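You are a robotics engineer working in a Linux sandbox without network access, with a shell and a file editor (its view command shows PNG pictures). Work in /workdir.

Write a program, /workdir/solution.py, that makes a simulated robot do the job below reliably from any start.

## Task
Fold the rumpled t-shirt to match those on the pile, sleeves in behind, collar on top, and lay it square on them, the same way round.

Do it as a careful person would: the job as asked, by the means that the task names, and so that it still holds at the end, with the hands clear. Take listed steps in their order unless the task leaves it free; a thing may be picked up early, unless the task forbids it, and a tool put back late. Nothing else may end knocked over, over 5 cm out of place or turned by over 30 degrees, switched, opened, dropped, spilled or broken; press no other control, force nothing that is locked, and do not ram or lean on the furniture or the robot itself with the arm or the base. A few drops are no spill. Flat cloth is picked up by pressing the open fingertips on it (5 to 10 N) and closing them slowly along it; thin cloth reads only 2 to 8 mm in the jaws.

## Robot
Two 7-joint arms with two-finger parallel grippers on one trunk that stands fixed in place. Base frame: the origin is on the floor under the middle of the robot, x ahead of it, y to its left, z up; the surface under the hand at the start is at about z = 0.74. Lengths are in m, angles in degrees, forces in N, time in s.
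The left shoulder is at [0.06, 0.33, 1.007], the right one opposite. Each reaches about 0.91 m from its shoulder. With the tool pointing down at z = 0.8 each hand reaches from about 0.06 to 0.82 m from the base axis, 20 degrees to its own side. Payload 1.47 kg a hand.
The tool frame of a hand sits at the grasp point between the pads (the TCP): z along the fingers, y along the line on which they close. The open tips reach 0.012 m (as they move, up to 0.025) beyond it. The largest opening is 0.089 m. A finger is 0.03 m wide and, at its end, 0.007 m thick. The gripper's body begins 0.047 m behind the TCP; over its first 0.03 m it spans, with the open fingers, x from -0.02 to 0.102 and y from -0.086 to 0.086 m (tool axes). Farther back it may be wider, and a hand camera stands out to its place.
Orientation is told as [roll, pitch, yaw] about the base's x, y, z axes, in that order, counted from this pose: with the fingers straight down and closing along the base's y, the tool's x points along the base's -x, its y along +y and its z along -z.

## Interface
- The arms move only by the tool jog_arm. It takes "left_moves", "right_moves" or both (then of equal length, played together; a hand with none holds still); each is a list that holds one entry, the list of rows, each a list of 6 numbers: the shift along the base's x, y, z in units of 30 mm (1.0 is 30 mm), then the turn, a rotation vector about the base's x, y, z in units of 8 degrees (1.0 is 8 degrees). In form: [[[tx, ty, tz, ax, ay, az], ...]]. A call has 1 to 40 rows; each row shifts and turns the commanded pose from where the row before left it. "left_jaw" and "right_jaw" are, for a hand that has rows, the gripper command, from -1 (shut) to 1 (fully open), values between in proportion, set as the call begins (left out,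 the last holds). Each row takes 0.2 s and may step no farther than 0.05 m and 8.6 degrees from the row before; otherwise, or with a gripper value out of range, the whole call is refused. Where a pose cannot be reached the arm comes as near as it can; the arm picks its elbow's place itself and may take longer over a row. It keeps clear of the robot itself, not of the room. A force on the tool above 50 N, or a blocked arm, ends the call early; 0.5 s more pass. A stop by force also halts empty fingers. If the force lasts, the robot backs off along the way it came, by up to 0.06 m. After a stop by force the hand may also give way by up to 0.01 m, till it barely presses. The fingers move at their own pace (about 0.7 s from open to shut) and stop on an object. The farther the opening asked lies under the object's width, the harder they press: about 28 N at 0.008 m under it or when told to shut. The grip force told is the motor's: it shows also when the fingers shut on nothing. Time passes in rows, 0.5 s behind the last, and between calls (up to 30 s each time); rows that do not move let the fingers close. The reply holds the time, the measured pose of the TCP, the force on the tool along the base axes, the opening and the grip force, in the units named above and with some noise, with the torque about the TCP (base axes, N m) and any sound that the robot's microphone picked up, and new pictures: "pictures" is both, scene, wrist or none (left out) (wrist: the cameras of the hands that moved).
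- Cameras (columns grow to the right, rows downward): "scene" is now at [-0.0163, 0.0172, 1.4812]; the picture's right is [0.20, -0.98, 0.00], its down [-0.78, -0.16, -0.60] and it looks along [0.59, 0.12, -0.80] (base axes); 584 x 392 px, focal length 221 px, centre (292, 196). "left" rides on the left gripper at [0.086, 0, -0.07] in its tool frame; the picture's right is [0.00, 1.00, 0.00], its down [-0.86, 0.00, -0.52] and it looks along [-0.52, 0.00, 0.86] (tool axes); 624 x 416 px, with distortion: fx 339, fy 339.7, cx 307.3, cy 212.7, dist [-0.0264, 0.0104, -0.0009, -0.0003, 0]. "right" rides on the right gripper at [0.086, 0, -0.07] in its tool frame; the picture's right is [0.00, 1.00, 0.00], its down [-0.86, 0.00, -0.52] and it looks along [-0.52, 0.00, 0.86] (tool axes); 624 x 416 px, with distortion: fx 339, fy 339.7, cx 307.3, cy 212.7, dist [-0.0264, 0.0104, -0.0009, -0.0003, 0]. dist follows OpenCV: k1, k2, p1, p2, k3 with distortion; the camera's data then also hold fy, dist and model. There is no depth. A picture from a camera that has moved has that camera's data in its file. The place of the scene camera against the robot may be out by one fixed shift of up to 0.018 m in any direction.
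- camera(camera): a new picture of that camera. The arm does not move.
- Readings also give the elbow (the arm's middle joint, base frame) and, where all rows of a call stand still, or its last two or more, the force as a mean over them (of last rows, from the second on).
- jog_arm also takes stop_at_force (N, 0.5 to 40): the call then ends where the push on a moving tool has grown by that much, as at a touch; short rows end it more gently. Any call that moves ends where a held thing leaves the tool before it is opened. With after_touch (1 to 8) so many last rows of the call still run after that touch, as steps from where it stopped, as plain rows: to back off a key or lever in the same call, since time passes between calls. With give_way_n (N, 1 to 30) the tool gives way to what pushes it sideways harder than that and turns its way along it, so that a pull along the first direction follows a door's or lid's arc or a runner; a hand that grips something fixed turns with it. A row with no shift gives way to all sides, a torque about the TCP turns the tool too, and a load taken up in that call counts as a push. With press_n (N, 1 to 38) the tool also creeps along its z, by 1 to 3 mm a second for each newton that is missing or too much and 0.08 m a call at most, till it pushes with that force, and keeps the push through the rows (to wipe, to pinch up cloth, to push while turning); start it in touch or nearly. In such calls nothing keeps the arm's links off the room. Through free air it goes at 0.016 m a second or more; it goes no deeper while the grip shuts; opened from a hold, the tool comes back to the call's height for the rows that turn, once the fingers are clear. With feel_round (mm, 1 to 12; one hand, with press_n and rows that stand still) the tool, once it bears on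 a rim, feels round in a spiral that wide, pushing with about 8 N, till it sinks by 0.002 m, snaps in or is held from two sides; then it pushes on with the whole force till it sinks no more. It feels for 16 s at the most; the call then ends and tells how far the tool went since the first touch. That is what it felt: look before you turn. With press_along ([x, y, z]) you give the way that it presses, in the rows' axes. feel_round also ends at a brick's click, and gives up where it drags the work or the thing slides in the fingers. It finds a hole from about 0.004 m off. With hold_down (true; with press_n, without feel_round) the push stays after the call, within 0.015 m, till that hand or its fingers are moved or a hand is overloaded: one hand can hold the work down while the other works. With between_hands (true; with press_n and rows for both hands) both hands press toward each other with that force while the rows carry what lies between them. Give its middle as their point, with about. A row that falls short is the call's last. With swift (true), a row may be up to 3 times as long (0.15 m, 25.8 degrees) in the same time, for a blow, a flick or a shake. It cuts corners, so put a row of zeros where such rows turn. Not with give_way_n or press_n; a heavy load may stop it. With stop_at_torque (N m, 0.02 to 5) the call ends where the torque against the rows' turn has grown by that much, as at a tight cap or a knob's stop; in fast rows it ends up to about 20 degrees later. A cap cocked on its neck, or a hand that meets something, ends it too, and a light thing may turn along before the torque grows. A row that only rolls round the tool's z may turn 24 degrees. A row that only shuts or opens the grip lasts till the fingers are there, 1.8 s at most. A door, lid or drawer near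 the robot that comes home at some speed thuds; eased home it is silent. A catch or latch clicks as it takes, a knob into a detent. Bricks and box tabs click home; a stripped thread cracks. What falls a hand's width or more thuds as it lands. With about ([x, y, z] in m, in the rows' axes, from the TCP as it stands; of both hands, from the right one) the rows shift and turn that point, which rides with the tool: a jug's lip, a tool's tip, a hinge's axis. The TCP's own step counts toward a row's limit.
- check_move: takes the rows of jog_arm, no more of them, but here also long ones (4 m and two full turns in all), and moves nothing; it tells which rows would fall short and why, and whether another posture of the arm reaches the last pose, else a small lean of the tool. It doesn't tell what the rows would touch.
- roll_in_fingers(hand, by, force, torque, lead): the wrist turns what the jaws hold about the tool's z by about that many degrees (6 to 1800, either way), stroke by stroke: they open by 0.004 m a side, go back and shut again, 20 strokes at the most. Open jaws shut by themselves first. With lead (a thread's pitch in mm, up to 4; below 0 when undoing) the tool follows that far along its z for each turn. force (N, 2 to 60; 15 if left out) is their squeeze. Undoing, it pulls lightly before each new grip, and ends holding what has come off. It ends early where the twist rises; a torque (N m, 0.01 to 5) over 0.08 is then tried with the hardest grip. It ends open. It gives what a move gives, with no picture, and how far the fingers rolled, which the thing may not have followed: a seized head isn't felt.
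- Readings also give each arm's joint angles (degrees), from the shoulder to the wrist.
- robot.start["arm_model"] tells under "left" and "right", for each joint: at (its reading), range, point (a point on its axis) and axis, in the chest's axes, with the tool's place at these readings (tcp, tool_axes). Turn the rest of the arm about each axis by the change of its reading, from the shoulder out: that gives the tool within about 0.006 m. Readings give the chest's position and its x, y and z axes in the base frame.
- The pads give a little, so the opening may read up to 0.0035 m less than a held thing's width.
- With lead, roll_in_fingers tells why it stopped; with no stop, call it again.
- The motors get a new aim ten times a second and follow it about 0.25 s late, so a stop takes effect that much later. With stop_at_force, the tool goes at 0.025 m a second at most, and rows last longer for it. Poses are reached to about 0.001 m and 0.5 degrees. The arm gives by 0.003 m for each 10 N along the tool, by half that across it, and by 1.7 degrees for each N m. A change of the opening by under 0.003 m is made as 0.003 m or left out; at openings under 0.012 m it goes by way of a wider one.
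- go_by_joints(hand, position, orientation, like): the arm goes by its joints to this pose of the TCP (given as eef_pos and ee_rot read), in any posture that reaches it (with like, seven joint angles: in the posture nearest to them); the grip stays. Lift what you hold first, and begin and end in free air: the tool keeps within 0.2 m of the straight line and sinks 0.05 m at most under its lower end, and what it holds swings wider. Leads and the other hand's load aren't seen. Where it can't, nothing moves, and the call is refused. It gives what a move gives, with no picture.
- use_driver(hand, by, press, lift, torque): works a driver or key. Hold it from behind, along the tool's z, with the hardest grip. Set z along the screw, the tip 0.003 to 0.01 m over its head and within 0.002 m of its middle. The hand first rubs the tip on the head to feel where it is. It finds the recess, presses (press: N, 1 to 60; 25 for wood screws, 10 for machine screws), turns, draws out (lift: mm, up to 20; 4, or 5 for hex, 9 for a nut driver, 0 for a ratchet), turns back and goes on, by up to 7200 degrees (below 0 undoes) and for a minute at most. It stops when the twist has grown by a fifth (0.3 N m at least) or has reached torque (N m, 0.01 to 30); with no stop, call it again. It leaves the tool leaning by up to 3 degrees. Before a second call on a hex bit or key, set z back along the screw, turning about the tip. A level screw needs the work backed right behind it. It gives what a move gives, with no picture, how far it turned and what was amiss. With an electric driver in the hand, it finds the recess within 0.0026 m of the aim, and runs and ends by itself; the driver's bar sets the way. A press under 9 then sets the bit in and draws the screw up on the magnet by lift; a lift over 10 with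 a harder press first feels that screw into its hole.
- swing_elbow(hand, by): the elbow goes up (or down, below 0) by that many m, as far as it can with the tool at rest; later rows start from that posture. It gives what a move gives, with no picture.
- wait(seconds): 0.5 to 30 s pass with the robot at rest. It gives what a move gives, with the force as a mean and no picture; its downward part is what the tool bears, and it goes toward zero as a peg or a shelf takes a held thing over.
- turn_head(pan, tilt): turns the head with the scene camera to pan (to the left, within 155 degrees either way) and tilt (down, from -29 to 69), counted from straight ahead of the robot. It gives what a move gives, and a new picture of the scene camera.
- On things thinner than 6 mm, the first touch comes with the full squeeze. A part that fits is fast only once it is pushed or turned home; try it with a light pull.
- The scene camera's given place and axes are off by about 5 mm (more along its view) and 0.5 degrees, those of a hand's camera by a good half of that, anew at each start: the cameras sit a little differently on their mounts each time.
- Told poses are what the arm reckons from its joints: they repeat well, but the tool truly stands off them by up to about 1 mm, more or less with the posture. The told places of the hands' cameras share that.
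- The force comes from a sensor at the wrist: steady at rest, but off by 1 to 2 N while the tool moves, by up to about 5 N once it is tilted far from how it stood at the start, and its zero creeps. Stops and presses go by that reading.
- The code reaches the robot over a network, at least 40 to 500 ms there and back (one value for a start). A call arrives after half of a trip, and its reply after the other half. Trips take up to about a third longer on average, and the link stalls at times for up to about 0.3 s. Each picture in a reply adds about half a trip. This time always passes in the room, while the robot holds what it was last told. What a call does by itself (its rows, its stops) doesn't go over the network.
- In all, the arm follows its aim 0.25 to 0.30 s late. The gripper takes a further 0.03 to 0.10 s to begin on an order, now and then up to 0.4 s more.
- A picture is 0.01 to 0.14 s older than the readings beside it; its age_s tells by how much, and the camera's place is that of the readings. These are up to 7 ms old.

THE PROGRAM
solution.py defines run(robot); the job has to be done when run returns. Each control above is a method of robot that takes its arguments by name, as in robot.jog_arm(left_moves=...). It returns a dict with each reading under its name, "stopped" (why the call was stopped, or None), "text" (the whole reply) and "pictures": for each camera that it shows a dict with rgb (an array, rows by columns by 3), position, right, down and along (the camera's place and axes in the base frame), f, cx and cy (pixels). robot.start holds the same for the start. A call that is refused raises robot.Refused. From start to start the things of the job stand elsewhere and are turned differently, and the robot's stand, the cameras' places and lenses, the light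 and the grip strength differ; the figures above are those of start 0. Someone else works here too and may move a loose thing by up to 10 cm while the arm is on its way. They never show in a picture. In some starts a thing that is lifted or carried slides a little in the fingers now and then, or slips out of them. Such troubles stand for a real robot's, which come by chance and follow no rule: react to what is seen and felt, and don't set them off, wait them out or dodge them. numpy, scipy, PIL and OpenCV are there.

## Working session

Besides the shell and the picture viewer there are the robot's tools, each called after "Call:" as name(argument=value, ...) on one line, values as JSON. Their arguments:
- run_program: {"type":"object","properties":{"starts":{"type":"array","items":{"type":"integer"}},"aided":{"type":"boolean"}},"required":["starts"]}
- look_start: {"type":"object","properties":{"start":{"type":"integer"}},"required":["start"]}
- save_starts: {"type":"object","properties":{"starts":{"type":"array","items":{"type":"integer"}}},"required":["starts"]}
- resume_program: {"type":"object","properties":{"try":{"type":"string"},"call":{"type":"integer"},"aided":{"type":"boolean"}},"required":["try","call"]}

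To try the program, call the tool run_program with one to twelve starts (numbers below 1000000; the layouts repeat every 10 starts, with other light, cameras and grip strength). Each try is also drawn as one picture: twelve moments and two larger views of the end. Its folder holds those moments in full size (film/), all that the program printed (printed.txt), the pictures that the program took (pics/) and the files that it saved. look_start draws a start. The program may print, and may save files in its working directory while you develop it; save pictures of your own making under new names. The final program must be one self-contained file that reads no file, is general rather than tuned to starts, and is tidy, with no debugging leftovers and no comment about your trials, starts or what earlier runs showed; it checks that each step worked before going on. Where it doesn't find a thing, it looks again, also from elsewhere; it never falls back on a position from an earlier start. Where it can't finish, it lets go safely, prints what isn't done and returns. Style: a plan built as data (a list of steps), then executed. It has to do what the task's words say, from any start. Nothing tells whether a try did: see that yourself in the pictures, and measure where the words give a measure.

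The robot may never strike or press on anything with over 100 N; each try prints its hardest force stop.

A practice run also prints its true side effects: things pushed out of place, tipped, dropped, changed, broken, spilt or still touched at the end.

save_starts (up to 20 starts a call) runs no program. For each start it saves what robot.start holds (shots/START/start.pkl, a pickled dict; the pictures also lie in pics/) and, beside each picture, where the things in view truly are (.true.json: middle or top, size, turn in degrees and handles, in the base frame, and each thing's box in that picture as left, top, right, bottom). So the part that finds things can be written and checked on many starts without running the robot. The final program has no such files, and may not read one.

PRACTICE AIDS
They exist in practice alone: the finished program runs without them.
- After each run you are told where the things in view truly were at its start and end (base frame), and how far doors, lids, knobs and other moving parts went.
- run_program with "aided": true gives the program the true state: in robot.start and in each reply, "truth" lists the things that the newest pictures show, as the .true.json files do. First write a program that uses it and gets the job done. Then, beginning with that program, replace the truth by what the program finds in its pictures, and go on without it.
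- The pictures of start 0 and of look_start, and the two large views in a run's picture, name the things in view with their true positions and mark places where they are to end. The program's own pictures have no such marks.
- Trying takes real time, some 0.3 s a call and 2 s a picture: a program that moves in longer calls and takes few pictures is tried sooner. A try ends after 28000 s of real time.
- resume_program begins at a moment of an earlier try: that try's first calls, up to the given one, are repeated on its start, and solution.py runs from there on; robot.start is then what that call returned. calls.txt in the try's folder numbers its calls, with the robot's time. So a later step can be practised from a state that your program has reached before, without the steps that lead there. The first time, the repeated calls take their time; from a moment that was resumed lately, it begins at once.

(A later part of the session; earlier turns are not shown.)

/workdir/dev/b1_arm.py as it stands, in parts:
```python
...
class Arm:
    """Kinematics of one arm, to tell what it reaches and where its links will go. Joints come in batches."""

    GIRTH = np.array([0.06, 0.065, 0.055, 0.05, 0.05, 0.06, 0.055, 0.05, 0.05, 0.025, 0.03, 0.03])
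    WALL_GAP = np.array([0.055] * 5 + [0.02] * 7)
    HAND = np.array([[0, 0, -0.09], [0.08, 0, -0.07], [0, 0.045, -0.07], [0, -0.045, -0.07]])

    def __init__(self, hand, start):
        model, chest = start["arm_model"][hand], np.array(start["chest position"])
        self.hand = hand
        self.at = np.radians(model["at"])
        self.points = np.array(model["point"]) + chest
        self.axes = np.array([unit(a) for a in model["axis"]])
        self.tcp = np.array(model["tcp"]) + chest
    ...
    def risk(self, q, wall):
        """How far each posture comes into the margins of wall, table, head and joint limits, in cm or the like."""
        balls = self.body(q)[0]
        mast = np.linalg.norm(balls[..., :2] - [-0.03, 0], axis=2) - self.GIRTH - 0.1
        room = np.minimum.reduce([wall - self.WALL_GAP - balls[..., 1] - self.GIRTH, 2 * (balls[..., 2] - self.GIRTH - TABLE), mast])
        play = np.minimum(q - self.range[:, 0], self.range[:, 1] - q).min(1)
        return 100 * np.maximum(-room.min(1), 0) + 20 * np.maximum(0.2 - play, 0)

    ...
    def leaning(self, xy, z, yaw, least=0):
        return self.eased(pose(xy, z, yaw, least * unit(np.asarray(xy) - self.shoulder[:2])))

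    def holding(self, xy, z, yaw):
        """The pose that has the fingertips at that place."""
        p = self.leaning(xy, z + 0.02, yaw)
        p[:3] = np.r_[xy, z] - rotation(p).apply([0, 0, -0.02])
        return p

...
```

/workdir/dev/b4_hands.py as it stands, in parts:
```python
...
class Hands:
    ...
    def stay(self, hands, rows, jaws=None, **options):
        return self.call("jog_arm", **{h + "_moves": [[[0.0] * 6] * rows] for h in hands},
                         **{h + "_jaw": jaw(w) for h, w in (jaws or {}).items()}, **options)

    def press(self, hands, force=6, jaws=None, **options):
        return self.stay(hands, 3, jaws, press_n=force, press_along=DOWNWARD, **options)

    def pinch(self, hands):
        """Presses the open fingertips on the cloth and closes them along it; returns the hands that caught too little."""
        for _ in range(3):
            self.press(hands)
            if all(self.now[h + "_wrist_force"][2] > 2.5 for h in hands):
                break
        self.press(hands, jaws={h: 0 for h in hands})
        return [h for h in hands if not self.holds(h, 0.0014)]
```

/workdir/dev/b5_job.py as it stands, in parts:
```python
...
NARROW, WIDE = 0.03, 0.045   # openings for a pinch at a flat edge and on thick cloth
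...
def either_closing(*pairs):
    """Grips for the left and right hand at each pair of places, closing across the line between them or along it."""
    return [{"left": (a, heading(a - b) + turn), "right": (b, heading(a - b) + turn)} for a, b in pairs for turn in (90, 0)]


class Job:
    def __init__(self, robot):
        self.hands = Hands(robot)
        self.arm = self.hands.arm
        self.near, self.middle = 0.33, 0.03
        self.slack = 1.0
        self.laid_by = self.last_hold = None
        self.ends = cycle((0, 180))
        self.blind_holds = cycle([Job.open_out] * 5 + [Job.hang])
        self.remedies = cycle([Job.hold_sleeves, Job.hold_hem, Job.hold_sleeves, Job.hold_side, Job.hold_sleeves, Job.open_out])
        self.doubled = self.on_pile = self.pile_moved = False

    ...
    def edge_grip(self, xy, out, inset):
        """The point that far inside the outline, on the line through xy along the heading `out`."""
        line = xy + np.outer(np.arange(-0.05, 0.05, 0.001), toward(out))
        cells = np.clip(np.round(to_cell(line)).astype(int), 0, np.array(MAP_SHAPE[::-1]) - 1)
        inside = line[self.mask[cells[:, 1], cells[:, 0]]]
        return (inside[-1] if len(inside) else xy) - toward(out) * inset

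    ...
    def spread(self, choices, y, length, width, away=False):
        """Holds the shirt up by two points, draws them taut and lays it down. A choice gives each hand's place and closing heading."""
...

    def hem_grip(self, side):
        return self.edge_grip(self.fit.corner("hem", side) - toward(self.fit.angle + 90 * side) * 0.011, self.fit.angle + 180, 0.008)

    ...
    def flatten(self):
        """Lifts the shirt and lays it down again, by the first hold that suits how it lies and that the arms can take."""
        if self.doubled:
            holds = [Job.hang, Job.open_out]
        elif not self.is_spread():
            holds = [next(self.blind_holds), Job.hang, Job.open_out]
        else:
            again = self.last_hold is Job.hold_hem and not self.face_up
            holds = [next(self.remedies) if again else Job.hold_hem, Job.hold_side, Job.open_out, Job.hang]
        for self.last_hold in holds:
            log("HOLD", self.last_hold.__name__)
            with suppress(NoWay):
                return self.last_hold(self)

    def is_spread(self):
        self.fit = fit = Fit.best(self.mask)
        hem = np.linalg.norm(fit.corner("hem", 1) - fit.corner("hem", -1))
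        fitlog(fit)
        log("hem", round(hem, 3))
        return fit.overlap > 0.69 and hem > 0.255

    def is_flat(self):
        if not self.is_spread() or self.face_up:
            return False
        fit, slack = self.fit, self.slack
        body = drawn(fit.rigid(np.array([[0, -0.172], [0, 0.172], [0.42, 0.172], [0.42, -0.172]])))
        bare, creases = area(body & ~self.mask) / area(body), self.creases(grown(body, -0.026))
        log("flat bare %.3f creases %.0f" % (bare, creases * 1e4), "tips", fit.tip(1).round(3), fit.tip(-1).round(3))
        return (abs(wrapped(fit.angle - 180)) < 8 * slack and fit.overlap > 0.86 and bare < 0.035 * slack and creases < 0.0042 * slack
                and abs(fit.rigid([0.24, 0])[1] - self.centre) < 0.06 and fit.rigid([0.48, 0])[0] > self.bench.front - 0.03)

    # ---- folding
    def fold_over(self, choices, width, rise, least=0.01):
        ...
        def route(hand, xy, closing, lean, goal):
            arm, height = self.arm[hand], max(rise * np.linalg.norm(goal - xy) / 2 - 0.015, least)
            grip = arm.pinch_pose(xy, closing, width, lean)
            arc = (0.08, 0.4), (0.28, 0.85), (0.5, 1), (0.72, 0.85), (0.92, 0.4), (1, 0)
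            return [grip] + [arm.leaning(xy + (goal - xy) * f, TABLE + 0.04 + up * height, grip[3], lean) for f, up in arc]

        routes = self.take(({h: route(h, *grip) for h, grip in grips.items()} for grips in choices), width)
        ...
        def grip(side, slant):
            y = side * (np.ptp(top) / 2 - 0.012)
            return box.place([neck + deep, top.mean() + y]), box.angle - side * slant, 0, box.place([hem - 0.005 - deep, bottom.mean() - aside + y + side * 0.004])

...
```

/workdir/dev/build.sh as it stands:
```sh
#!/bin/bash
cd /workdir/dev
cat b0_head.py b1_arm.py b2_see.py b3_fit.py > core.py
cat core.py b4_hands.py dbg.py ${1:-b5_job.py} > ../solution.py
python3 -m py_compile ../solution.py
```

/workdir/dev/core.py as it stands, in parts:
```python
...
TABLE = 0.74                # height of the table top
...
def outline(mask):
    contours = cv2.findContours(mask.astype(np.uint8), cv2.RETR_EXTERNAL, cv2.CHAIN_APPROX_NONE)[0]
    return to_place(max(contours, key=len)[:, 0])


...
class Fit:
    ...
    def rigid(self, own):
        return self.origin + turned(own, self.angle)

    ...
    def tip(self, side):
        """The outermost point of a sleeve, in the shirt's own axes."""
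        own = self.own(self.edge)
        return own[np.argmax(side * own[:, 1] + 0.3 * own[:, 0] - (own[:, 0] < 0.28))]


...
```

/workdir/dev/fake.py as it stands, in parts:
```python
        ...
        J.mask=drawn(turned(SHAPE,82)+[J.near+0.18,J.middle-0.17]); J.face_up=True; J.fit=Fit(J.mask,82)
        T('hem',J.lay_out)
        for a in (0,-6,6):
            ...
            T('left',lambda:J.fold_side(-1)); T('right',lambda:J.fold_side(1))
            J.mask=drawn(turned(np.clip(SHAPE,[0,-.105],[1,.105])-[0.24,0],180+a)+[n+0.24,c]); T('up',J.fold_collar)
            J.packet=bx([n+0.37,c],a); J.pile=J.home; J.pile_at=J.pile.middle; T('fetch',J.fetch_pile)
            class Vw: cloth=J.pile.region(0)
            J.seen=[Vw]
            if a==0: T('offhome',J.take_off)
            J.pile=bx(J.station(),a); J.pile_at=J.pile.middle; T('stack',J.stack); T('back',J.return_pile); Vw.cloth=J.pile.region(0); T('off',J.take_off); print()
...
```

View /tmp/m.png

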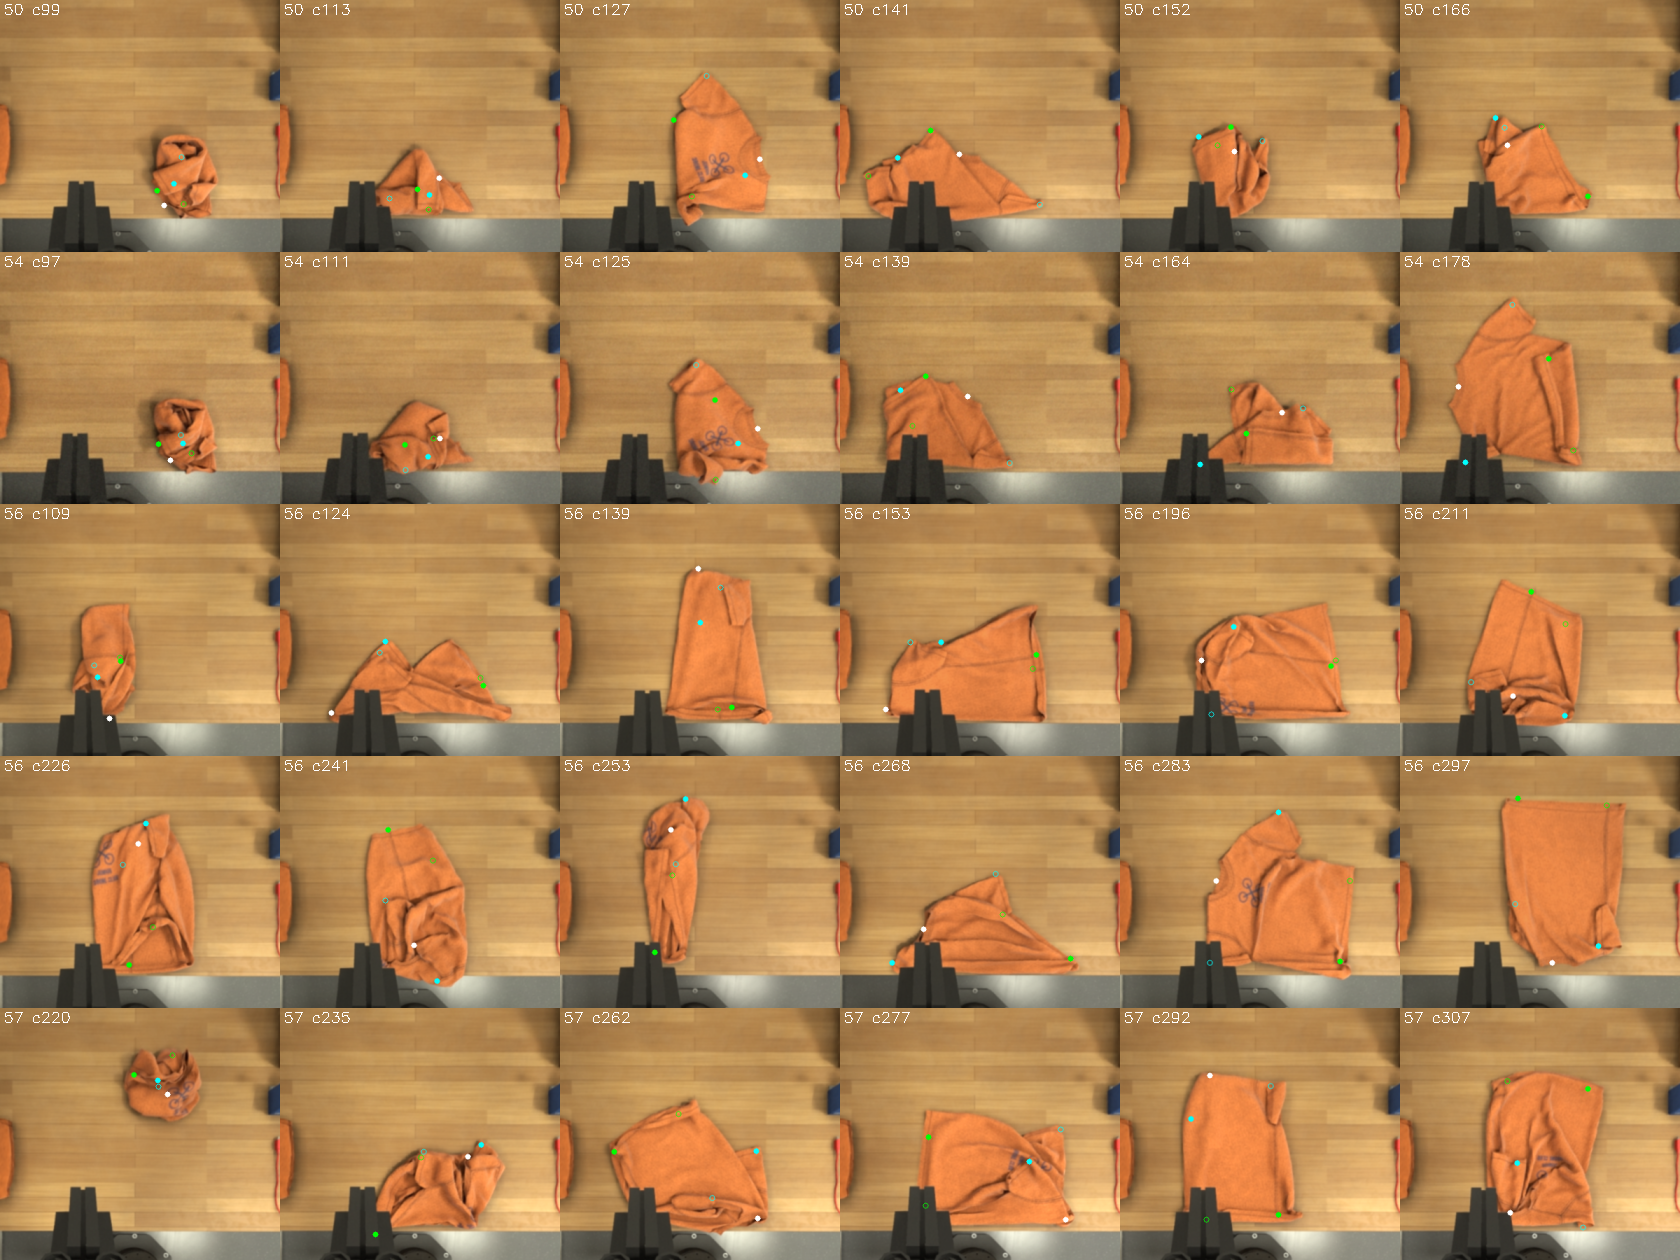

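```bash
cd /workdir/dev; cp b5_job.py old_b5_038.py; python3 - <<'E'
def sub(f,a,b,n=1):
    s=open(f).read(); assert s.count(a)>=1,(f,a); open(f,'w').write(s.replace(a,b,n))
f='b1_arm.py'
sub(f,'[0.08, 0, -0.07], [0, 0.045, -0.07], [0, -0.045, -0.07]','[0.085, 0, -0.063], [0, 0.056, -0.068], [0, -0.056, -0.068]')
sub(f,'2 * (balls[..., 2] - self.GIRTH - TABLE)','4 * (balls[..., 2] - self.GIRTH - TABLE - 0.005)')
f='b4_hands.py'
sub(f,'''        self.press(hands, jaws={h: 0 for h in hands})
''','''        if self.press(hands, jaws={h: 0 for h in hands})["stopped"]:
            self.stay(hands, 4, {h: 0 for h in hands})
''')
f='b5_job.py'
sub(f,'''        self.blind_holds = cycle([Job.open_out] * 5 + [Job.hang])
''','''        self.shapeless = 0
''')
sub(f,'''        if self.doubled:
            holds = [Job.hang, Job.open_out]
        elif not self.is_spread():
            holds = [next(self.blind_holds), Job.hang, Job.open_out]
        else:
''','''        self.shapeless = 0 if self.is_spread() else self.shapeless + 1
        if self.doubled:
            holds = [Job.unfold, Job.open_out, Job.hang]
        elif self.shapeless:
            holds = [Job.open_out, Job.hang] if self.shapeless % 8 else [Job.hang, Job.open_out]
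        else:
''')
sub(f,'''        for self.last_hold in holds:
''','''        self.doubled = False
        for self.last_hold in holds:
''')
sub(f,'''    def hem_grip(self, side):''','''    def unfold(self):
        """Holds the doubled shirt up by the corners of its hem, which show beyond its shoulders."""
        edge = outline(self.mask)
        ends = [self.edge_grip(edge[np.argmax(edge @ [1, 0.6 * side])] - [0, 0.012 * side], 0, 0.006) for side in (1, -1)]
        self.spread(either_closing(ends), self.centre, 0.46, NARROW)

    def hem_grip(self, side):''')
sub(f,'''            return [grip] + [arm.leaning(xy + (goal - xy) * f, TABLE + 0.04 + up * height, grip[3], lean) for f, up in arc]
''','''            way = [arm.leaning(xy + (goal - xy) * f, TABLE + 0.04 + up * height, grip[3], lean) for f, up in arc]
            return [grip] + [p if lean else arm.holding(p[:2], p[2] - 0.02, p[3]) for p in way]
''')
sub(f,'''and fit.rigid([0.48, 0])[0] > self.bench.front - 0.03)''','''and fit.rigid([0.48, 0])[0] > self.bench.front - 0.03
                and min(side * fit.tip(side)[1] for side in (1, -1)) > 0.186)''')
E
./build.sh; sed -i 's/J.lay_out/J.hold_hem/g; s/J.take_off/J.hang/g' fake.py; sed -i "s/J.mask=drawn(turned(np.clip(SHAPE/J.neck=J.fit.rigid([0.473,0]); J.mask=drawn(turned(np.clip(SHAPE/; s/J.packet=bx(\[n+0.37,c\],a); /J.packet=bx([n+0.37,c],a); J.mask=J.packet.region(0); T('unfold',J.unfold); /" fake.py; sed -i "s/if a==0: T('offhome',J.hang)/pass/; s/; T('off',J.hang); print()/; print()/" fake.py; python3 fake.py
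```

```text
L 1
hem 0.0 | rehem 0.0 | left 3.0/2.0/3.8/2.9/0.8 | right 16.1/16.8/12.7/3.2/7.4/0.8 | up 0.0 | unfold 29.8/90.6 | fetch 0.8 | stack 0.0 | back 0.0 | 
left 7.5/7.6/5.0/5.2/5.5/5.4/4.0/3.7/3.9 | right 0.6 | up 0.0 | unfold 31.4/64.0 | fetch 0.8 | stack 0.0 | back 0.0 | 
left 1.4 | right 18.2/64.1/12.5/6.0/79.9/2.2/4.6/79.0/1.2 | up 0.0 | unfold 30.1/129.0 | fetch 0.8 | stack 0.0 | back 0.0 | 
7
L 0
hem 0.0 | rehem 0.0 | left 2.0/1.2 | right 2.1/1.3 | up 0.0 | unfold 3.4/2.6 | fetch 0.8 | stack 0.0 | back 0.0 | 
left 5.4/4.7/4.7/3.7/3.5/3.4/2.5/2.3/2.2 | right 0.0 | up 0.0 | unfold 2.9/2.7 | fetch 0.8 | stack 0.0 | back 0.0 | 
left 0.0 | right 5.4/4.7/4.9/3.8/3.5/3.6/2.5/2.4/2.3 | up 0.0 | unfold 2.9/2.7 | fetch 0.8 | stack 0.0 | back 0.0 | 
6
L 6
hem 0.0 | rehem 0.0 | left 1.5/1.3 | right 1.9/5.8/6.7/1.3 | up 0.0 | unfold 0.9 | fetch 0.8 | stack 0.0 | back 0.0 | 
left 4.5/2.8/3.7/3.7/2.0/2.8/3.0/1.7/1.6 | right 0.0 | up 0.0 | unfold 2.4/2.7 | fetch 0.8 | stack 0.0 | back 0.0 | 
left 0.0 | right 5.6/9.2/1.8/4.4/8.5/1.2 | up 0.0 | unfold 3.0/95.5 | fetch 0.8 | stack 0.0 | back 0.0 | 
5
L 7
hem 0.0 | rehem 0.0 | left 0.5 | right 0.0 | up 0.0 | unfold 0.0 | fetch 0.8 | stack 0.0 | back 0.0 | 
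left 2.4/1.3 | right 0.0 | up 0.0 | unfold 5.6/2.7 | fetch 0.8 | stack 0.0 | back 0.0 | 
left 0.0 | right 3.0/6.0/0.8 | up 0.0 | unfold 0.0 | fetch 0.8 | stack 0.0 | back 0.0 | 
3
L 2
hem 0.0 | rehem 0.0 | left 0.0 | right 0.0 | up 0.0 | unfold 0.8 | fetch 0.8 | stack 0.0 | back 0.0 | 
left 2.3/1.8/2.2/1.0 | right 0.0 | up 0.0 | unfold 0.8 | fetch 0.8 | stack 0.0 | back 0.0 | 
left 0.0 | right 2.4/4.3/1.9/1.1 | up 0.0 | unfold 0.8 | fetch 0.8 | stack 0.0 | back 0.0 | 
3
L 3
hem 0.0 | rehem 0.0 | left 0.0 | right 0.0 | up 0.0 | unfold 0.8 | fetch 0.8 | stack 0.0 | back 0.0 | 
left 2.5/4.9/1.9/1.1 | right 0.0 | up 0.0 | unfold 0.8 | fetch 0.8 | stack 0.0 | back 0.0 | 
left 0.0 | right 2.3/5.7/2.1/1.0 | up 0.0 | unfold 0.8 | fetch 0.8 | stack 0.0 | back 0.0 | 
4
L 5
hem 0.0 | rehem 0.0 | left 0.0 | right 0.0 | up 0.0 | unfold 5.5/2.6 | fetch 0.8 | stack 0.0 | back 0.0 | 
left 2.8/7.7/0.8 | right 0.0 | up 0.0 | unfold 0.0 | fetch 0.8 | stack 0.0 | back 0.0 | 
left 0.0 | right 2.1/1.5 | up 0.0 | unfold 0.8 | fetch 0.8 | stack 0.0 | back 0.0 | 
3
L 9
hem 0.0 | rehem 0.0 | left 0.0 | right 0.0 | up 0.0 | unfold 5.5/2.6 | fetch 0.8 | stack 0.0 | back 0.0 | 
left 2.8/7.7/0.8 | right 0.0 | up 0.0 | unfold 0.0 | fetch 0.8 | stack 0.0 | back 0.0 | 
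left 0.0 | right 2.1/1.5 | up 0.0 | unfold 0.8 | fetch 0.8 | stack 0.0 | back 0.0 | 
3
```

```bash
cd /workdir/dev && ls && cat build.sh && wc -l b*.py && cat b0_head.py b1_arm.py
```

```text
a_core.py
b0_head.py
b1_arm.py
b2_see.py
b3_fit.py
b4_hands.py
b5_job.py
build.sh
calls.py
chk.py
colv.py
colz.py
core.py
cv.py
dbg.py
exp.sh
fake.py
fake2.py
fk2.py
flap.py
flatm.py
grips.py
hook2.py
hooks.py
kin.py
last.py
ld.py
lib0.py
looks.py
metrics.py
mont.py
neck.py
neck2.py
neck3.py
neck4.py
old_b4_011.py
old_b5_008.py
old_b5_010.py
old_b5_011.py
old_b5_024.py
old_b5_034.py
old_b5_037.py
old_b5_038.py
p1.py
p2.py
p3.py
p4.py
packs.py
plog.py
rep.sh
resume.py
ridge.py
seg.py
segtest.py
shear.py
stages.py
stereo.py
story.py
t1.py
t2.py
tfit.py
towall.py
towm.py
tpl.py
vis0.py
watch.py
x_collar.py
x_probe.py
x_stack.py
x_tow.py
zoom.py
#!/bin/bash
cd /workdir/dev
cat b0_head.py b1_arm.py b2_see.py b3_fit.py > core.py
cat core.py b4_hands.py dbg.py ${1:-b5_job.py} > ../solution.py
python3 -m py_compile ../solution.py
   68 b0_head.py
  146 b1_arm.py
  115 b2_see.py
  112 b3_fit.py
  111 b4_hands.py
  552 b5_job.py
 1104 total
import math
from collections import namedtuple
from contextlib import suppress
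from functools import partial
from itertools import cycle

import cv2
import numpy as np
from scipy import ndimage
from scipy.interpolate import CubicHermiteSpline
from scipy.spatial.transform import Rotation

HANDS = ("left", "right")
SIDE = {"left": 1, "right": -1}
TABLE = 0.74                # height of the table top
JAW_SPAN = 0.089
UP = np.array([0, 0, 1.0, 0, 0, 0])
DOWNWARD = [0, 0, -1]
TURN = np.array([0, 0, 0, 1.0, 0, 0])
TOOL_DOWN = np.diag([-1.0, 1.0, -1.0])
WRIST_BACK, WRIST_ASIDE = 0.247, 0.076   # where the wrist's middle lies from the TCP
ARM_SPAN = 0.626            # shoulder to wrist, a little short of a straight arm
RES = 0.002                 # cell of the table map
MAP_X, MAP_Y = 1.1, 0.9     # its far left corner
MAP_SHAPE = (500, 750)


class Trouble(Exception):
    """A step did not work out."""


class NoWay(Trouble):
    """The arms cannot take a route; they have not moved."""


# ---------------------------------------------------------------- geometry

def unit(v):
    return np.asarray(v, float) / max(np.linalg.norm(v), 1e-9)


def heading(v):
    return math.degrees(math.atan2(v[1], v[0]))


def wrapped(degrees):
    return (degrees + 180) % 360 - 180


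def toward(degrees):
    return np.array([math.cos(math.radians(degrees)), math.sin(math.radians(degrees))])


def pose(xy, z, yaw, lean=(0, 0)):
    """A hand's pose: place, turn about the fingers, and the way and angle by which they lean."""
    return np.array([xy[0], xy[1], z, yaw, lean[0], lean[1]], float)


def rotation(p):
    zero = np.zeros_like(p[..., 3])
    return (Rotation.from_rotvec(np.stack([p[..., 5], -p[..., 4], zero], -1), degrees=True)
            * Rotation.from_rotvec(np.stack([zero, zero, p[..., 3]], -1), degrees=True))


def jaw(width):
    return float(np.clip(2 * width / JAW_SPAN - 1, -1, 1))


def subdivide(routes, stride, twist):
    """Cuts the hands' lists of poses into equally many steps no longer than stride and twist."""
    steps = {h: [r[0]] for h, r in routes.items()}
    for goals in list(zip(*routes.values()))[1:]:
        legs = {h: goal - steps[h][-1] for h, goal in zip(routes, goals)}
        longest = max(max(np.linalg.norm(d[:3]) / stride, (abs(d[3]) * 1.05 + np.linalg.norm(d[4:])) / twist) for d in legs.values())
        count = max(1, math.ceil(longest - 0.01))
        for h, d in legs.items():
            steps[h] += [steps[h][-1] + d * (i + 1) / count for i in range(count)]
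    return {h: np.array(s) for h, s in steps.items()}


class Arm:
    """Kinematics of one arm, to tell what it reaches and where its links will go. Joints come in batches."""

    GIRTH = np.array([0.06, 0.065, 0.055, 0.05, 0.05, 0.06, 0.055, 0.05, 0.05, 0.025, 0.03, 0.03])
    WALL_GAP = np.array([0.055] * 5 + [0.02] * 7)
    HAND = np.array([[0, 0, -0.09], [0.085, 0, -0.063], [0, 0.056, -0.068], [0, -0.056, -0.068]])

    def __init__(self, hand, start):
        model, chest = start["arm_model"][hand], np.array(start["chest position"])
        self.hand = hand
        self.at = np.radians(model["at"])
        self.points = np.array(model["point"]) + chest
        self.axes = np.array([unit(a) for a in model["axis"]])
        self.tcp = np.array(model["tcp"]) + chest
        self.tool = np.array(model["tool_axes"]).T
        self.range = np.radians(model["range"])
        self.shoulder = self.points[0]

    def forward(self, q):
        turn, shift, points, axes = np.tile(np.eye(3), (len(q), 1, 1)), np.zeros((len(q), 3)), [], []
        for point, axis, angle in zip(self.points, self.axes, (q - self.at).T):
            points.append(turn @ point + shift)
            axes.append(turn @ axis)
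            turn = turn @ Rotation.from_rotvec(np.outer(angle, axis)).as_matrix()
            shift = points[-1] - turn @ point
        return turn @ self.tcp + shift, turn @ self.tool, np.stack(points, 1), np.stack(axes, 1)

    def follow(self, q, poses, swing=None, rounds=2):
        """The joints that reach the poses from q by the least change, or with the elbow swung that far to the left."""
        want = rotation(poses).as_matrix() @ TOOL_DOWN
        for _ in range(rounds):
            tcp, tool, points, axes = self.forward(q)
            error = np.c_[poses[:, :3] - tcp, Rotation.from_matrix(want @ tool.swapaxes(1, 2)).as_rotvec()]
            columns = np.dstack([np.cross(axes, tcp[:, None] - points), axes])
            inverse = columns @ np.linalg.inv(columns.swapaxes(1, 2) @ columns + 1e-4 * np.eye(6))
            step = (inverse @ error[..., None])[..., 0]
            if swing is not None:
                left = np.cross([0, 0, 1.0], unit(poses[0, :3] - self.shoulder))
                pull = np.cross(axes, points[:, 3:4] - points) @ left * (np.arange(7) < 3)
                pull = pull - (inverse @ columns.swapaxes(1, 2) @ pull[..., None])[..., 0]
                step += pull * 25 * (swing - (points[:, 3] - self.shoulder) @ left)[:, None]
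            q = q + step * np.minimum(1, 0.3 / (np.abs(step).max(1, keepdims=True) + 1e-9))
        return q

    def postures(self, poses, swing):
        bearing, side = math.radians(heading(poses[0, :2] - self.shoulder[:2])), SIDE[self.hand]
        q = np.array([[-side * bearing, -0.4, 0, 1.9, 0, 1.3, side * (math.radians(p[3] - 180) - bearing)] for p in poses])
        return self.follow(self.follow(q, poses, rounds=10), poses, swing, rounds=30)

    def body(self, q):
        """Middles of the balls (radii: GIRTH) that stand for the arm, and the TCP."""
        tcp, tool, points, _ = self.forward(q)
        elbow, wrist, flange = points[:, 3], points[:, 5], points[:, 6]
        links = [(elbow + self.shoulder) / 2, *(elbow + (wrist - elbow) * f for f in (0, 0.25, 0.5, 0.75, 1)), (wrist + flange) / 2, flange]
        return np.concatenate([np.stack(links, 1), tcp[:, None] + self.HAND @ tool.swapaxes(1, 2)], 1), tcp

    def risk(self, q, wall):
        """How far each posture comes into the margins of wall, table, head and joint limits, in cm or the like."""
        balls = self.body(q)[0]
        mast = np.linalg.norm(balls[..., :2] - [-0.03, 0], axis=2) - self.GIRTH - 0.1
        room = np.minimum.reduce([wall - self.WALL_GAP - balls[..., 1] - self.GIRTH, 4 * (balls[..., 2] - self.GIRTH - TABLE - 0.005), mast])
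        play = np.minimum(q - self.range[:, 0], self.range[:, 1] - q).min(1)
        return 100 * np.maximum(-room.min(1), 0) + 20 * np.maximum(0.2 - play, 0)

    def reaches(self, p):
        fingers = rotation(p).apply([0, 0, -1.0])
        wrist = p[:3] - WRIST_BACK * fingers - self.shoulder
        along = wrist @ fingers
        return math.hypot(along, np.linalg.norm(wrist - along * fingers) - WRIST_ASIDE) < ARM_SPAN

    def eased(self, p):
        """That pose, leaning outward no more than the reach demands."""
        step = pose((0, 0), 0, 0, 3 * unit(p[:2] - self.shoulder[:2]))
        while not self.reaches(p) and np.linalg.norm(p[4:]) < 73:
            p = p + step
        return p

    def leaning(self, xy, z, yaw, least=0):
        return self.eased(pose(xy, z, yaw, least * unit(np.asarray(xy) - self.shoulder[:2])))

    def holding(self, xy, z, yaw):
        """The pose that has the fingertips at that place."""
        p = self.leaning(xy, z + 0.02, yaw)
        p[:3] = np.r_[xy, z] - rotation(p).apply([0, 0, -0.02])
        return p

    def pinch_pose(self, xy, closing, width, least=0, z=TABLE):
        """Pose with both fingertips level on the surface at xy, closing about along that heading."""
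        out = np.asarray(xy) - self.shoulder[:2]
        options = [(abs(off) + angle * 0.7, off, angle) for off in range(-80, 81, 10) for angle in range(least, 46, 5)]
        for _, off, angle in sorted(options):
            yaw = closing + off - 90
            way = toward(yaw) * np.sign(toward(yaw) @ out)
            sin, cos = math.sin(math.radians(angle)), math.cos(math.radians(angle))
            tip = 0.025 - 0.013 * (width / JAW_SPAN) ** 3
            p = pose(xy - way * (0.02 * sin - 0.008 * (angle > 0) * cos), z + tip * cos + 0.009 * sin, yaw, way * angle)
            if self.reaches(p) and self.reaches(p + UP * 0.06):
                break
        return p


def plan(arms, routes, wall, joints, either_way=True):
    """Picks for each hand the way round of the tool and the first posture that keep its route clearest.

    Returns the risk that remains, and for each hand the turn to add to its route and the joints to start from.
    """
    steps, options = subdivide(routes, 0.06, 12), {}
    for h, route in steps.items():
        arm = arms[h]
        neutral = 180 + heading(route[:, :2].mean(0) - arm.shoulder[:2])
        first = 180 * math.floor((neutral - (route[:, 3].min() + route[:, 3].max()) / 2) / 180)
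        turns, swings = (g.ravel() for g in np.meshgrid([first, first + 180] if either_way else [0], [0, -0.05, 0.05, -0.1, 0.1, -0.16, 0.16]))
        q = begin = arm.postures(route[0] + np.outer(turns, TURN), swings)
        risk = np.max([arm.risk(joints[h] + (q - joints[h]) * f, wall) for f in (0.35, 0.7)], 0)
        awkward, balls = np.zeros(len(q)), []
        for p in route:
            q = arm.follow(q, p + np.outer(turns, TURN))
            body, tcp = arm.body(q)
            risk = np.maximum(risk, arm.risk(q, wall) + 1000 * np.maximum(np.linalg.norm(tcp - p[:3], axis=1) - 0.004, 0))
            awkward = np.maximum(awkward, 0.1 * (q[:, 2] ** 2 + q[:, 4] ** 2) + 0.05 * q[:, 6] ** 2)
            balls.append(body)
        options[h] = turns, begin, risk, awkward, np.stack(balls, 1)
    if len(options) == 1:
        (h, (turns, begin, risk, awkward, _)), = options.items()
        i = np.argmin(risk + awkward)
        return risk[i], {h: (turns[i], begin[i])}
    left, right = options["left"], options["right"]
    gap = np.array([(np.linalg.norm(balls[None, :, :, None] - right[4][:, :, None], axis=4) - Arm.GIRTH[:, None] - Arm.GIRTH).min((1, 2, 3))
                    for balls in left[4]])
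    risk = left[2][:, None] + right[2] + 100 * np.maximum(0.04 - gap, 0)
    i, j = np.unravel_index(np.argmin(risk + left[3][:, None] + right[3] - 2 * np.minimum(gap, 0.15)), risk.shape)
    return risk[i, j], {"left": (left[0][i], left[1][i]), "right": (right[0][j], right[1][j])}
```

```bash
cd /workdir/dev && cat b4_hands.py && cat fake.py
```

```text
# ---------------------------------------------------------------- moving

def part(routes, first, last=None):
    return {h: r[first:last] for h, r in routes.items()}


class Hands:
    """Both arms: planned routes, pinches and releases."""

    def __init__(self, robot):
        self.robot = robot
        self.now = robot.start
        self.arm = {h: Arm(h, robot.start) for h in HANDS}
        self.wall = 0.54
        self.yaw = {h: 180 for h in HANDS}

    def call(self, name, **arguments):
        try:
            reply = getattr(self.robot, name)(**arguments)
        except self.robot.Refused as refusal:
            raise Trouble(f"{name} was refused: {refusal}") from None
        self.now = {**self.now, **reply}
        return reply

    def pose(self, hand):
        turn = Rotation.from_euler("xyz", self.now[hand + "_ee_rot"], degrees=True)
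        fingers = turn.apply([0, 0, -1.0])
        lean = unit(fingers[:2]) * math.degrees(math.acos(np.clip(-fingers[2], -1, 1)))
        yaw = (rotation(pose((0, 0), 0, 0, lean)).inv() * turn).as_rotvec(degrees=True)[2]
        place = self.now[hand + "_eef_pos"]
        return pose(place, place[2], self.yaw[hand] + wrapped(yaw - self.yaw[hand]), lean)

    def joints(self, hand):
        return np.radians(self.now[hand + "_joint angles"])

    def holds(self, hand, least=0.0002):
        return least < self.now[hand + "_opening"] < 0.02

    def prepare(self, choices, either_way=True):
        """Picks the first of the routes that runs clear, and brings the hands to its head; returns it turned to suit."""
        least, best = math.inf, None
        for routes in choices:
            risk, postures = plan(self.arm, routes, self.wall, {h: self.joints(h) for h in HANDS}, either_way)
            log("risk", round(risk, 2), {h: (int(t), np.degrees(q).round().tolist()) for h, (t, q) in postures.items()})
            if risk < least:
                least, best = risk, (routes, postures)
            if risk < 1.5:
                break
        routes, postures = best
        if least > 2.5 * len(routes):
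            raise NoWay("the arms have no clear way for that")
        routes = {h: [p + TURN * postures[h][0] for p in r] for h, r in routes.items()}
        for h, (_, q) in postures.items():
            self.go_by_joints(h, routes[h][0], q)
        return routes

    def go_by_joints(self, hand, p, like):
        for _ in range(2):
            if np.abs(self.joints(hand) - like).max() > 0.25 or np.linalg.norm(self.pose(hand)[:3] - p[:3]) > 0.01:
                self.call("go_by_joints", hand=hand, position=p[:3].tolist(), like=np.degrees(like).tolist(),
                          orientation=rotation(p).as_euler("xyz", degrees=True).tolist())
        self.yaw[hand] = p[3]

    def move(self, routes, jaws=None, speed=0.24, rest=0, pictures="none", **options):
        """Plays each hand's list of poses together, going on where a call falls short; speed is in m/s."""
        for _ in range(4):
            steps = subdivide({h: [self.pose(h), *r] for h, r in routes.items()}, speed * 0.2, 8.3 * np.clip(speed / 0.25, 1, 3))
            played = part(steps, 0, 41 - rest)
            rows = {h: np.c_[np.diff(s[:, :3], axis=0) / 0.03, (rotation(s[1:]) * rotation(s[:-1]).inv()).as_rotvec(degrees=True) / 8]
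                    for h, s in played.items()}
            reply = self.call("jog_arm", **{h + "_moves": [r.tolist() + [[0.0] * 6] * rest] for h, r in rows.items()},
                              **{h + "_jaw": jaw(w) for h, w in (jaws or {}).items()}, swift=speed > 0.25, pictures=pictures, **options)
            gaps = np.max([np.linalg.norm(s[:, :3] - self.pose(h)[:3], axis=1) for h, s in played.items()], 0)
            done = len(gaps) - 1 if gaps[-1] < 0.012 else gaps.argmin()
            self.yaw.update({h: s[done, 3] for h, s in played.items()})
            routes, speed = part(steps, done + 1), min(speed, 0.24)
            if reply["stopped"] or not all(len(r) for r in routes.values()):
                break
        return reply

    def reach(self, routes, jaws=None, **options):
        """A move that has to arrive."""
        reply = self.move(routes, jaws, **options)
        if reply["stopped"] or any(np.linalg.norm(self.pose(h)[:3] - r[-1][:3]) > 0.025 for h, r in routes.items()):
            raise Trouble(f"a move ended early ({reply['stopped'] or 'out of reach'})")
        return reply

    def carry(self, routes, **options):
        """A move through which the hands have to keep their hold."""
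        reply = self.reach(routes, **options)
        if not all(self.holds(h) for h in routes):
            raise Trouble("the cloth is not in the fingers")
        return reply

    def stay(self, hands, rows, jaws=None, **options):
        return self.call("jog_arm", **{h + "_moves": [[[0.0] * 6] * rows] for h in hands},
                         **{h + "_jaw": jaw(w) for h, w in (jaws or {}).items()}, **options)

    def press(self, hands, force=6, jaws=None, **options):
        return self.stay(hands, 3, jaws, press_n=force, press_along=DOWNWARD, **options)

    def pinch(self, hands):
        """Presses the open fingertips on the cloth and closes them along it; returns the hands that caught too little."""
        for _ in range(3):
            self.press(hands)
            if all(self.now[h + "_wrist_force"][2] > 2.5 for h in hands):
                break
        if self.press(hands, jaws={h: 0 for h in hands})["stopped"]:
            self.stay(hands, 4, {h: 0 for h in hands})
        return [h for h in hands if not self.holds(h, 0.0014)]

"""kinematic stand-in for the robot, to check planning offline"""
import pickle,sys,os,numpy as np
os.chdir('/tmp'); sys.path.insert(0,'/workdir')
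import solution as S
from solution import *
S.log=lambda *a: print('    ',*a) if VERB[0] else None
VERB=[1]
LAY={0:(0.35,0.69,(0.555,0.507),-0.33),1:(0.40,0.79,(0.604,0.607),-0.23),2:(0.25,0.69,(0.454,0.507),-0.33),3:(0.25,0.59,(0.454,0.407),-0.43),5:(0.30,0.54,(0.504,0.357),-0.48),6:(0.35,0.79,(0.555,0.607),-0.23),7:(0.30,0.79,(0.504,0.607),-0.23),9:(0.20,0.54,(0.404,0.357),-0.48)}
class R:
    class Refused(Exception): pass
    def __init__(s): s.start=pickle.load(open('/workdir/shots/0/start.pkl','rb'))
class Stop(Exception): pass
rect=np.array([[-.118,-.105],[.118,-.105],[.118,.105],[-.118,.105]]); bx=lambda p,a=0:Box(drawn(turned(rect,a)+p),a)
def job(L):
    J=Job(R()); f,w,p,r=LAY[L]
    class B: front=f; wall=w; left=p[1]-0.11; right=r; pile_at=np.array(p); middle=(left+r)/2
    J.bench=b=B; J.hands.wall,J.near,J.middle=w,max(f+0.02,0.33),b.middle
    J.centre=float(np.clip(0,b.right+0.3,b.left-0.3)); J.width=0.216; J.pile=bx(B.pile_at)
    for h in HANDS:
        P=pose((J.near+0.03,J.middle+SIDE[h]*0.17),1.3,180,(38,0)); J.hands.now[h+'_joint angles']=np.degrees(J.arm[h].postures(P[None],np.array([0.]))[0])
    def prep(choices,ew=True):
        out=[]
        for routes in choices:
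            risk,ch=plan(J.arm,routes,J.hands.wall,{h:J.hands.joints(h) for h in HANDS},ew); out.append('%.1f'%risk)
            if risk<1.5: break
        raise Stop('/'.join(out))
    J.hands.prepare=prep
    return J
def T(name,f):
    try: f()
    except (Stop,Trouble) as e: print(name,e,end=' | ')
if __name__=='__main__':
    import time
    VERB[0]=0
    for L in (1,0,6,7,2,3,5,9):
        J=job(L); print('L',L); m,c=J.middle,J.centre; A=np.array; t=time.time(); end=np.clip(J.bench.front+0.45,.77,.828); n=end-0.435
        J.home=J.pile; J.home.flare=2.9; J.pile_at=J.pile.middle; J.look_at_pile=lambda:None
        J.mask=drawn(turned(SHAPE,82)+[J.near+0.18,J.middle-0.17]); J.face_up=True; J.fit=Fit(J.mask,82)
        T('hem',J.hold_hem)
        for a in (0,-6,6):
            J.mask=mask=drawn(turned(SHAPE-[0.24,0],180+a)+[n+0.24,c]); J.fit=f=Fit(mask,180); J.face_up=False
            if a==0: T('rehem',J.hold_hem)
            T('left',lambda:J.fold_side(-1)); T('right',lambda:J.fold_side(1))
            J.neck=J.fit.rigid([0.473,0]); J.mask=drawn(turned(np.clip(SHAPE,[0,-.105],[1,.105])-[0.24,0],180+a)+[n+0.24,c]); T('up',J.fold_collar)
            J.packet=bx([n+0.37,c],a); J.mask=J.packet.region(0); T('unfold',J.unfold); J.pile=J.home; J.pile_at=J.pile.middle; T('fetch',J.fetch_pile)
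            class Vw: cloth=J.pile.region(0)
            J.seen=[Vw]
            pass
            J.pile=bx(J.station(),a); J.pile_at=J.pile.middle; T('stack',J.stack); T('back',J.return_pile); Vw.cloth=J.pile.region(0); print()
        print(round(time.time()-t))
```

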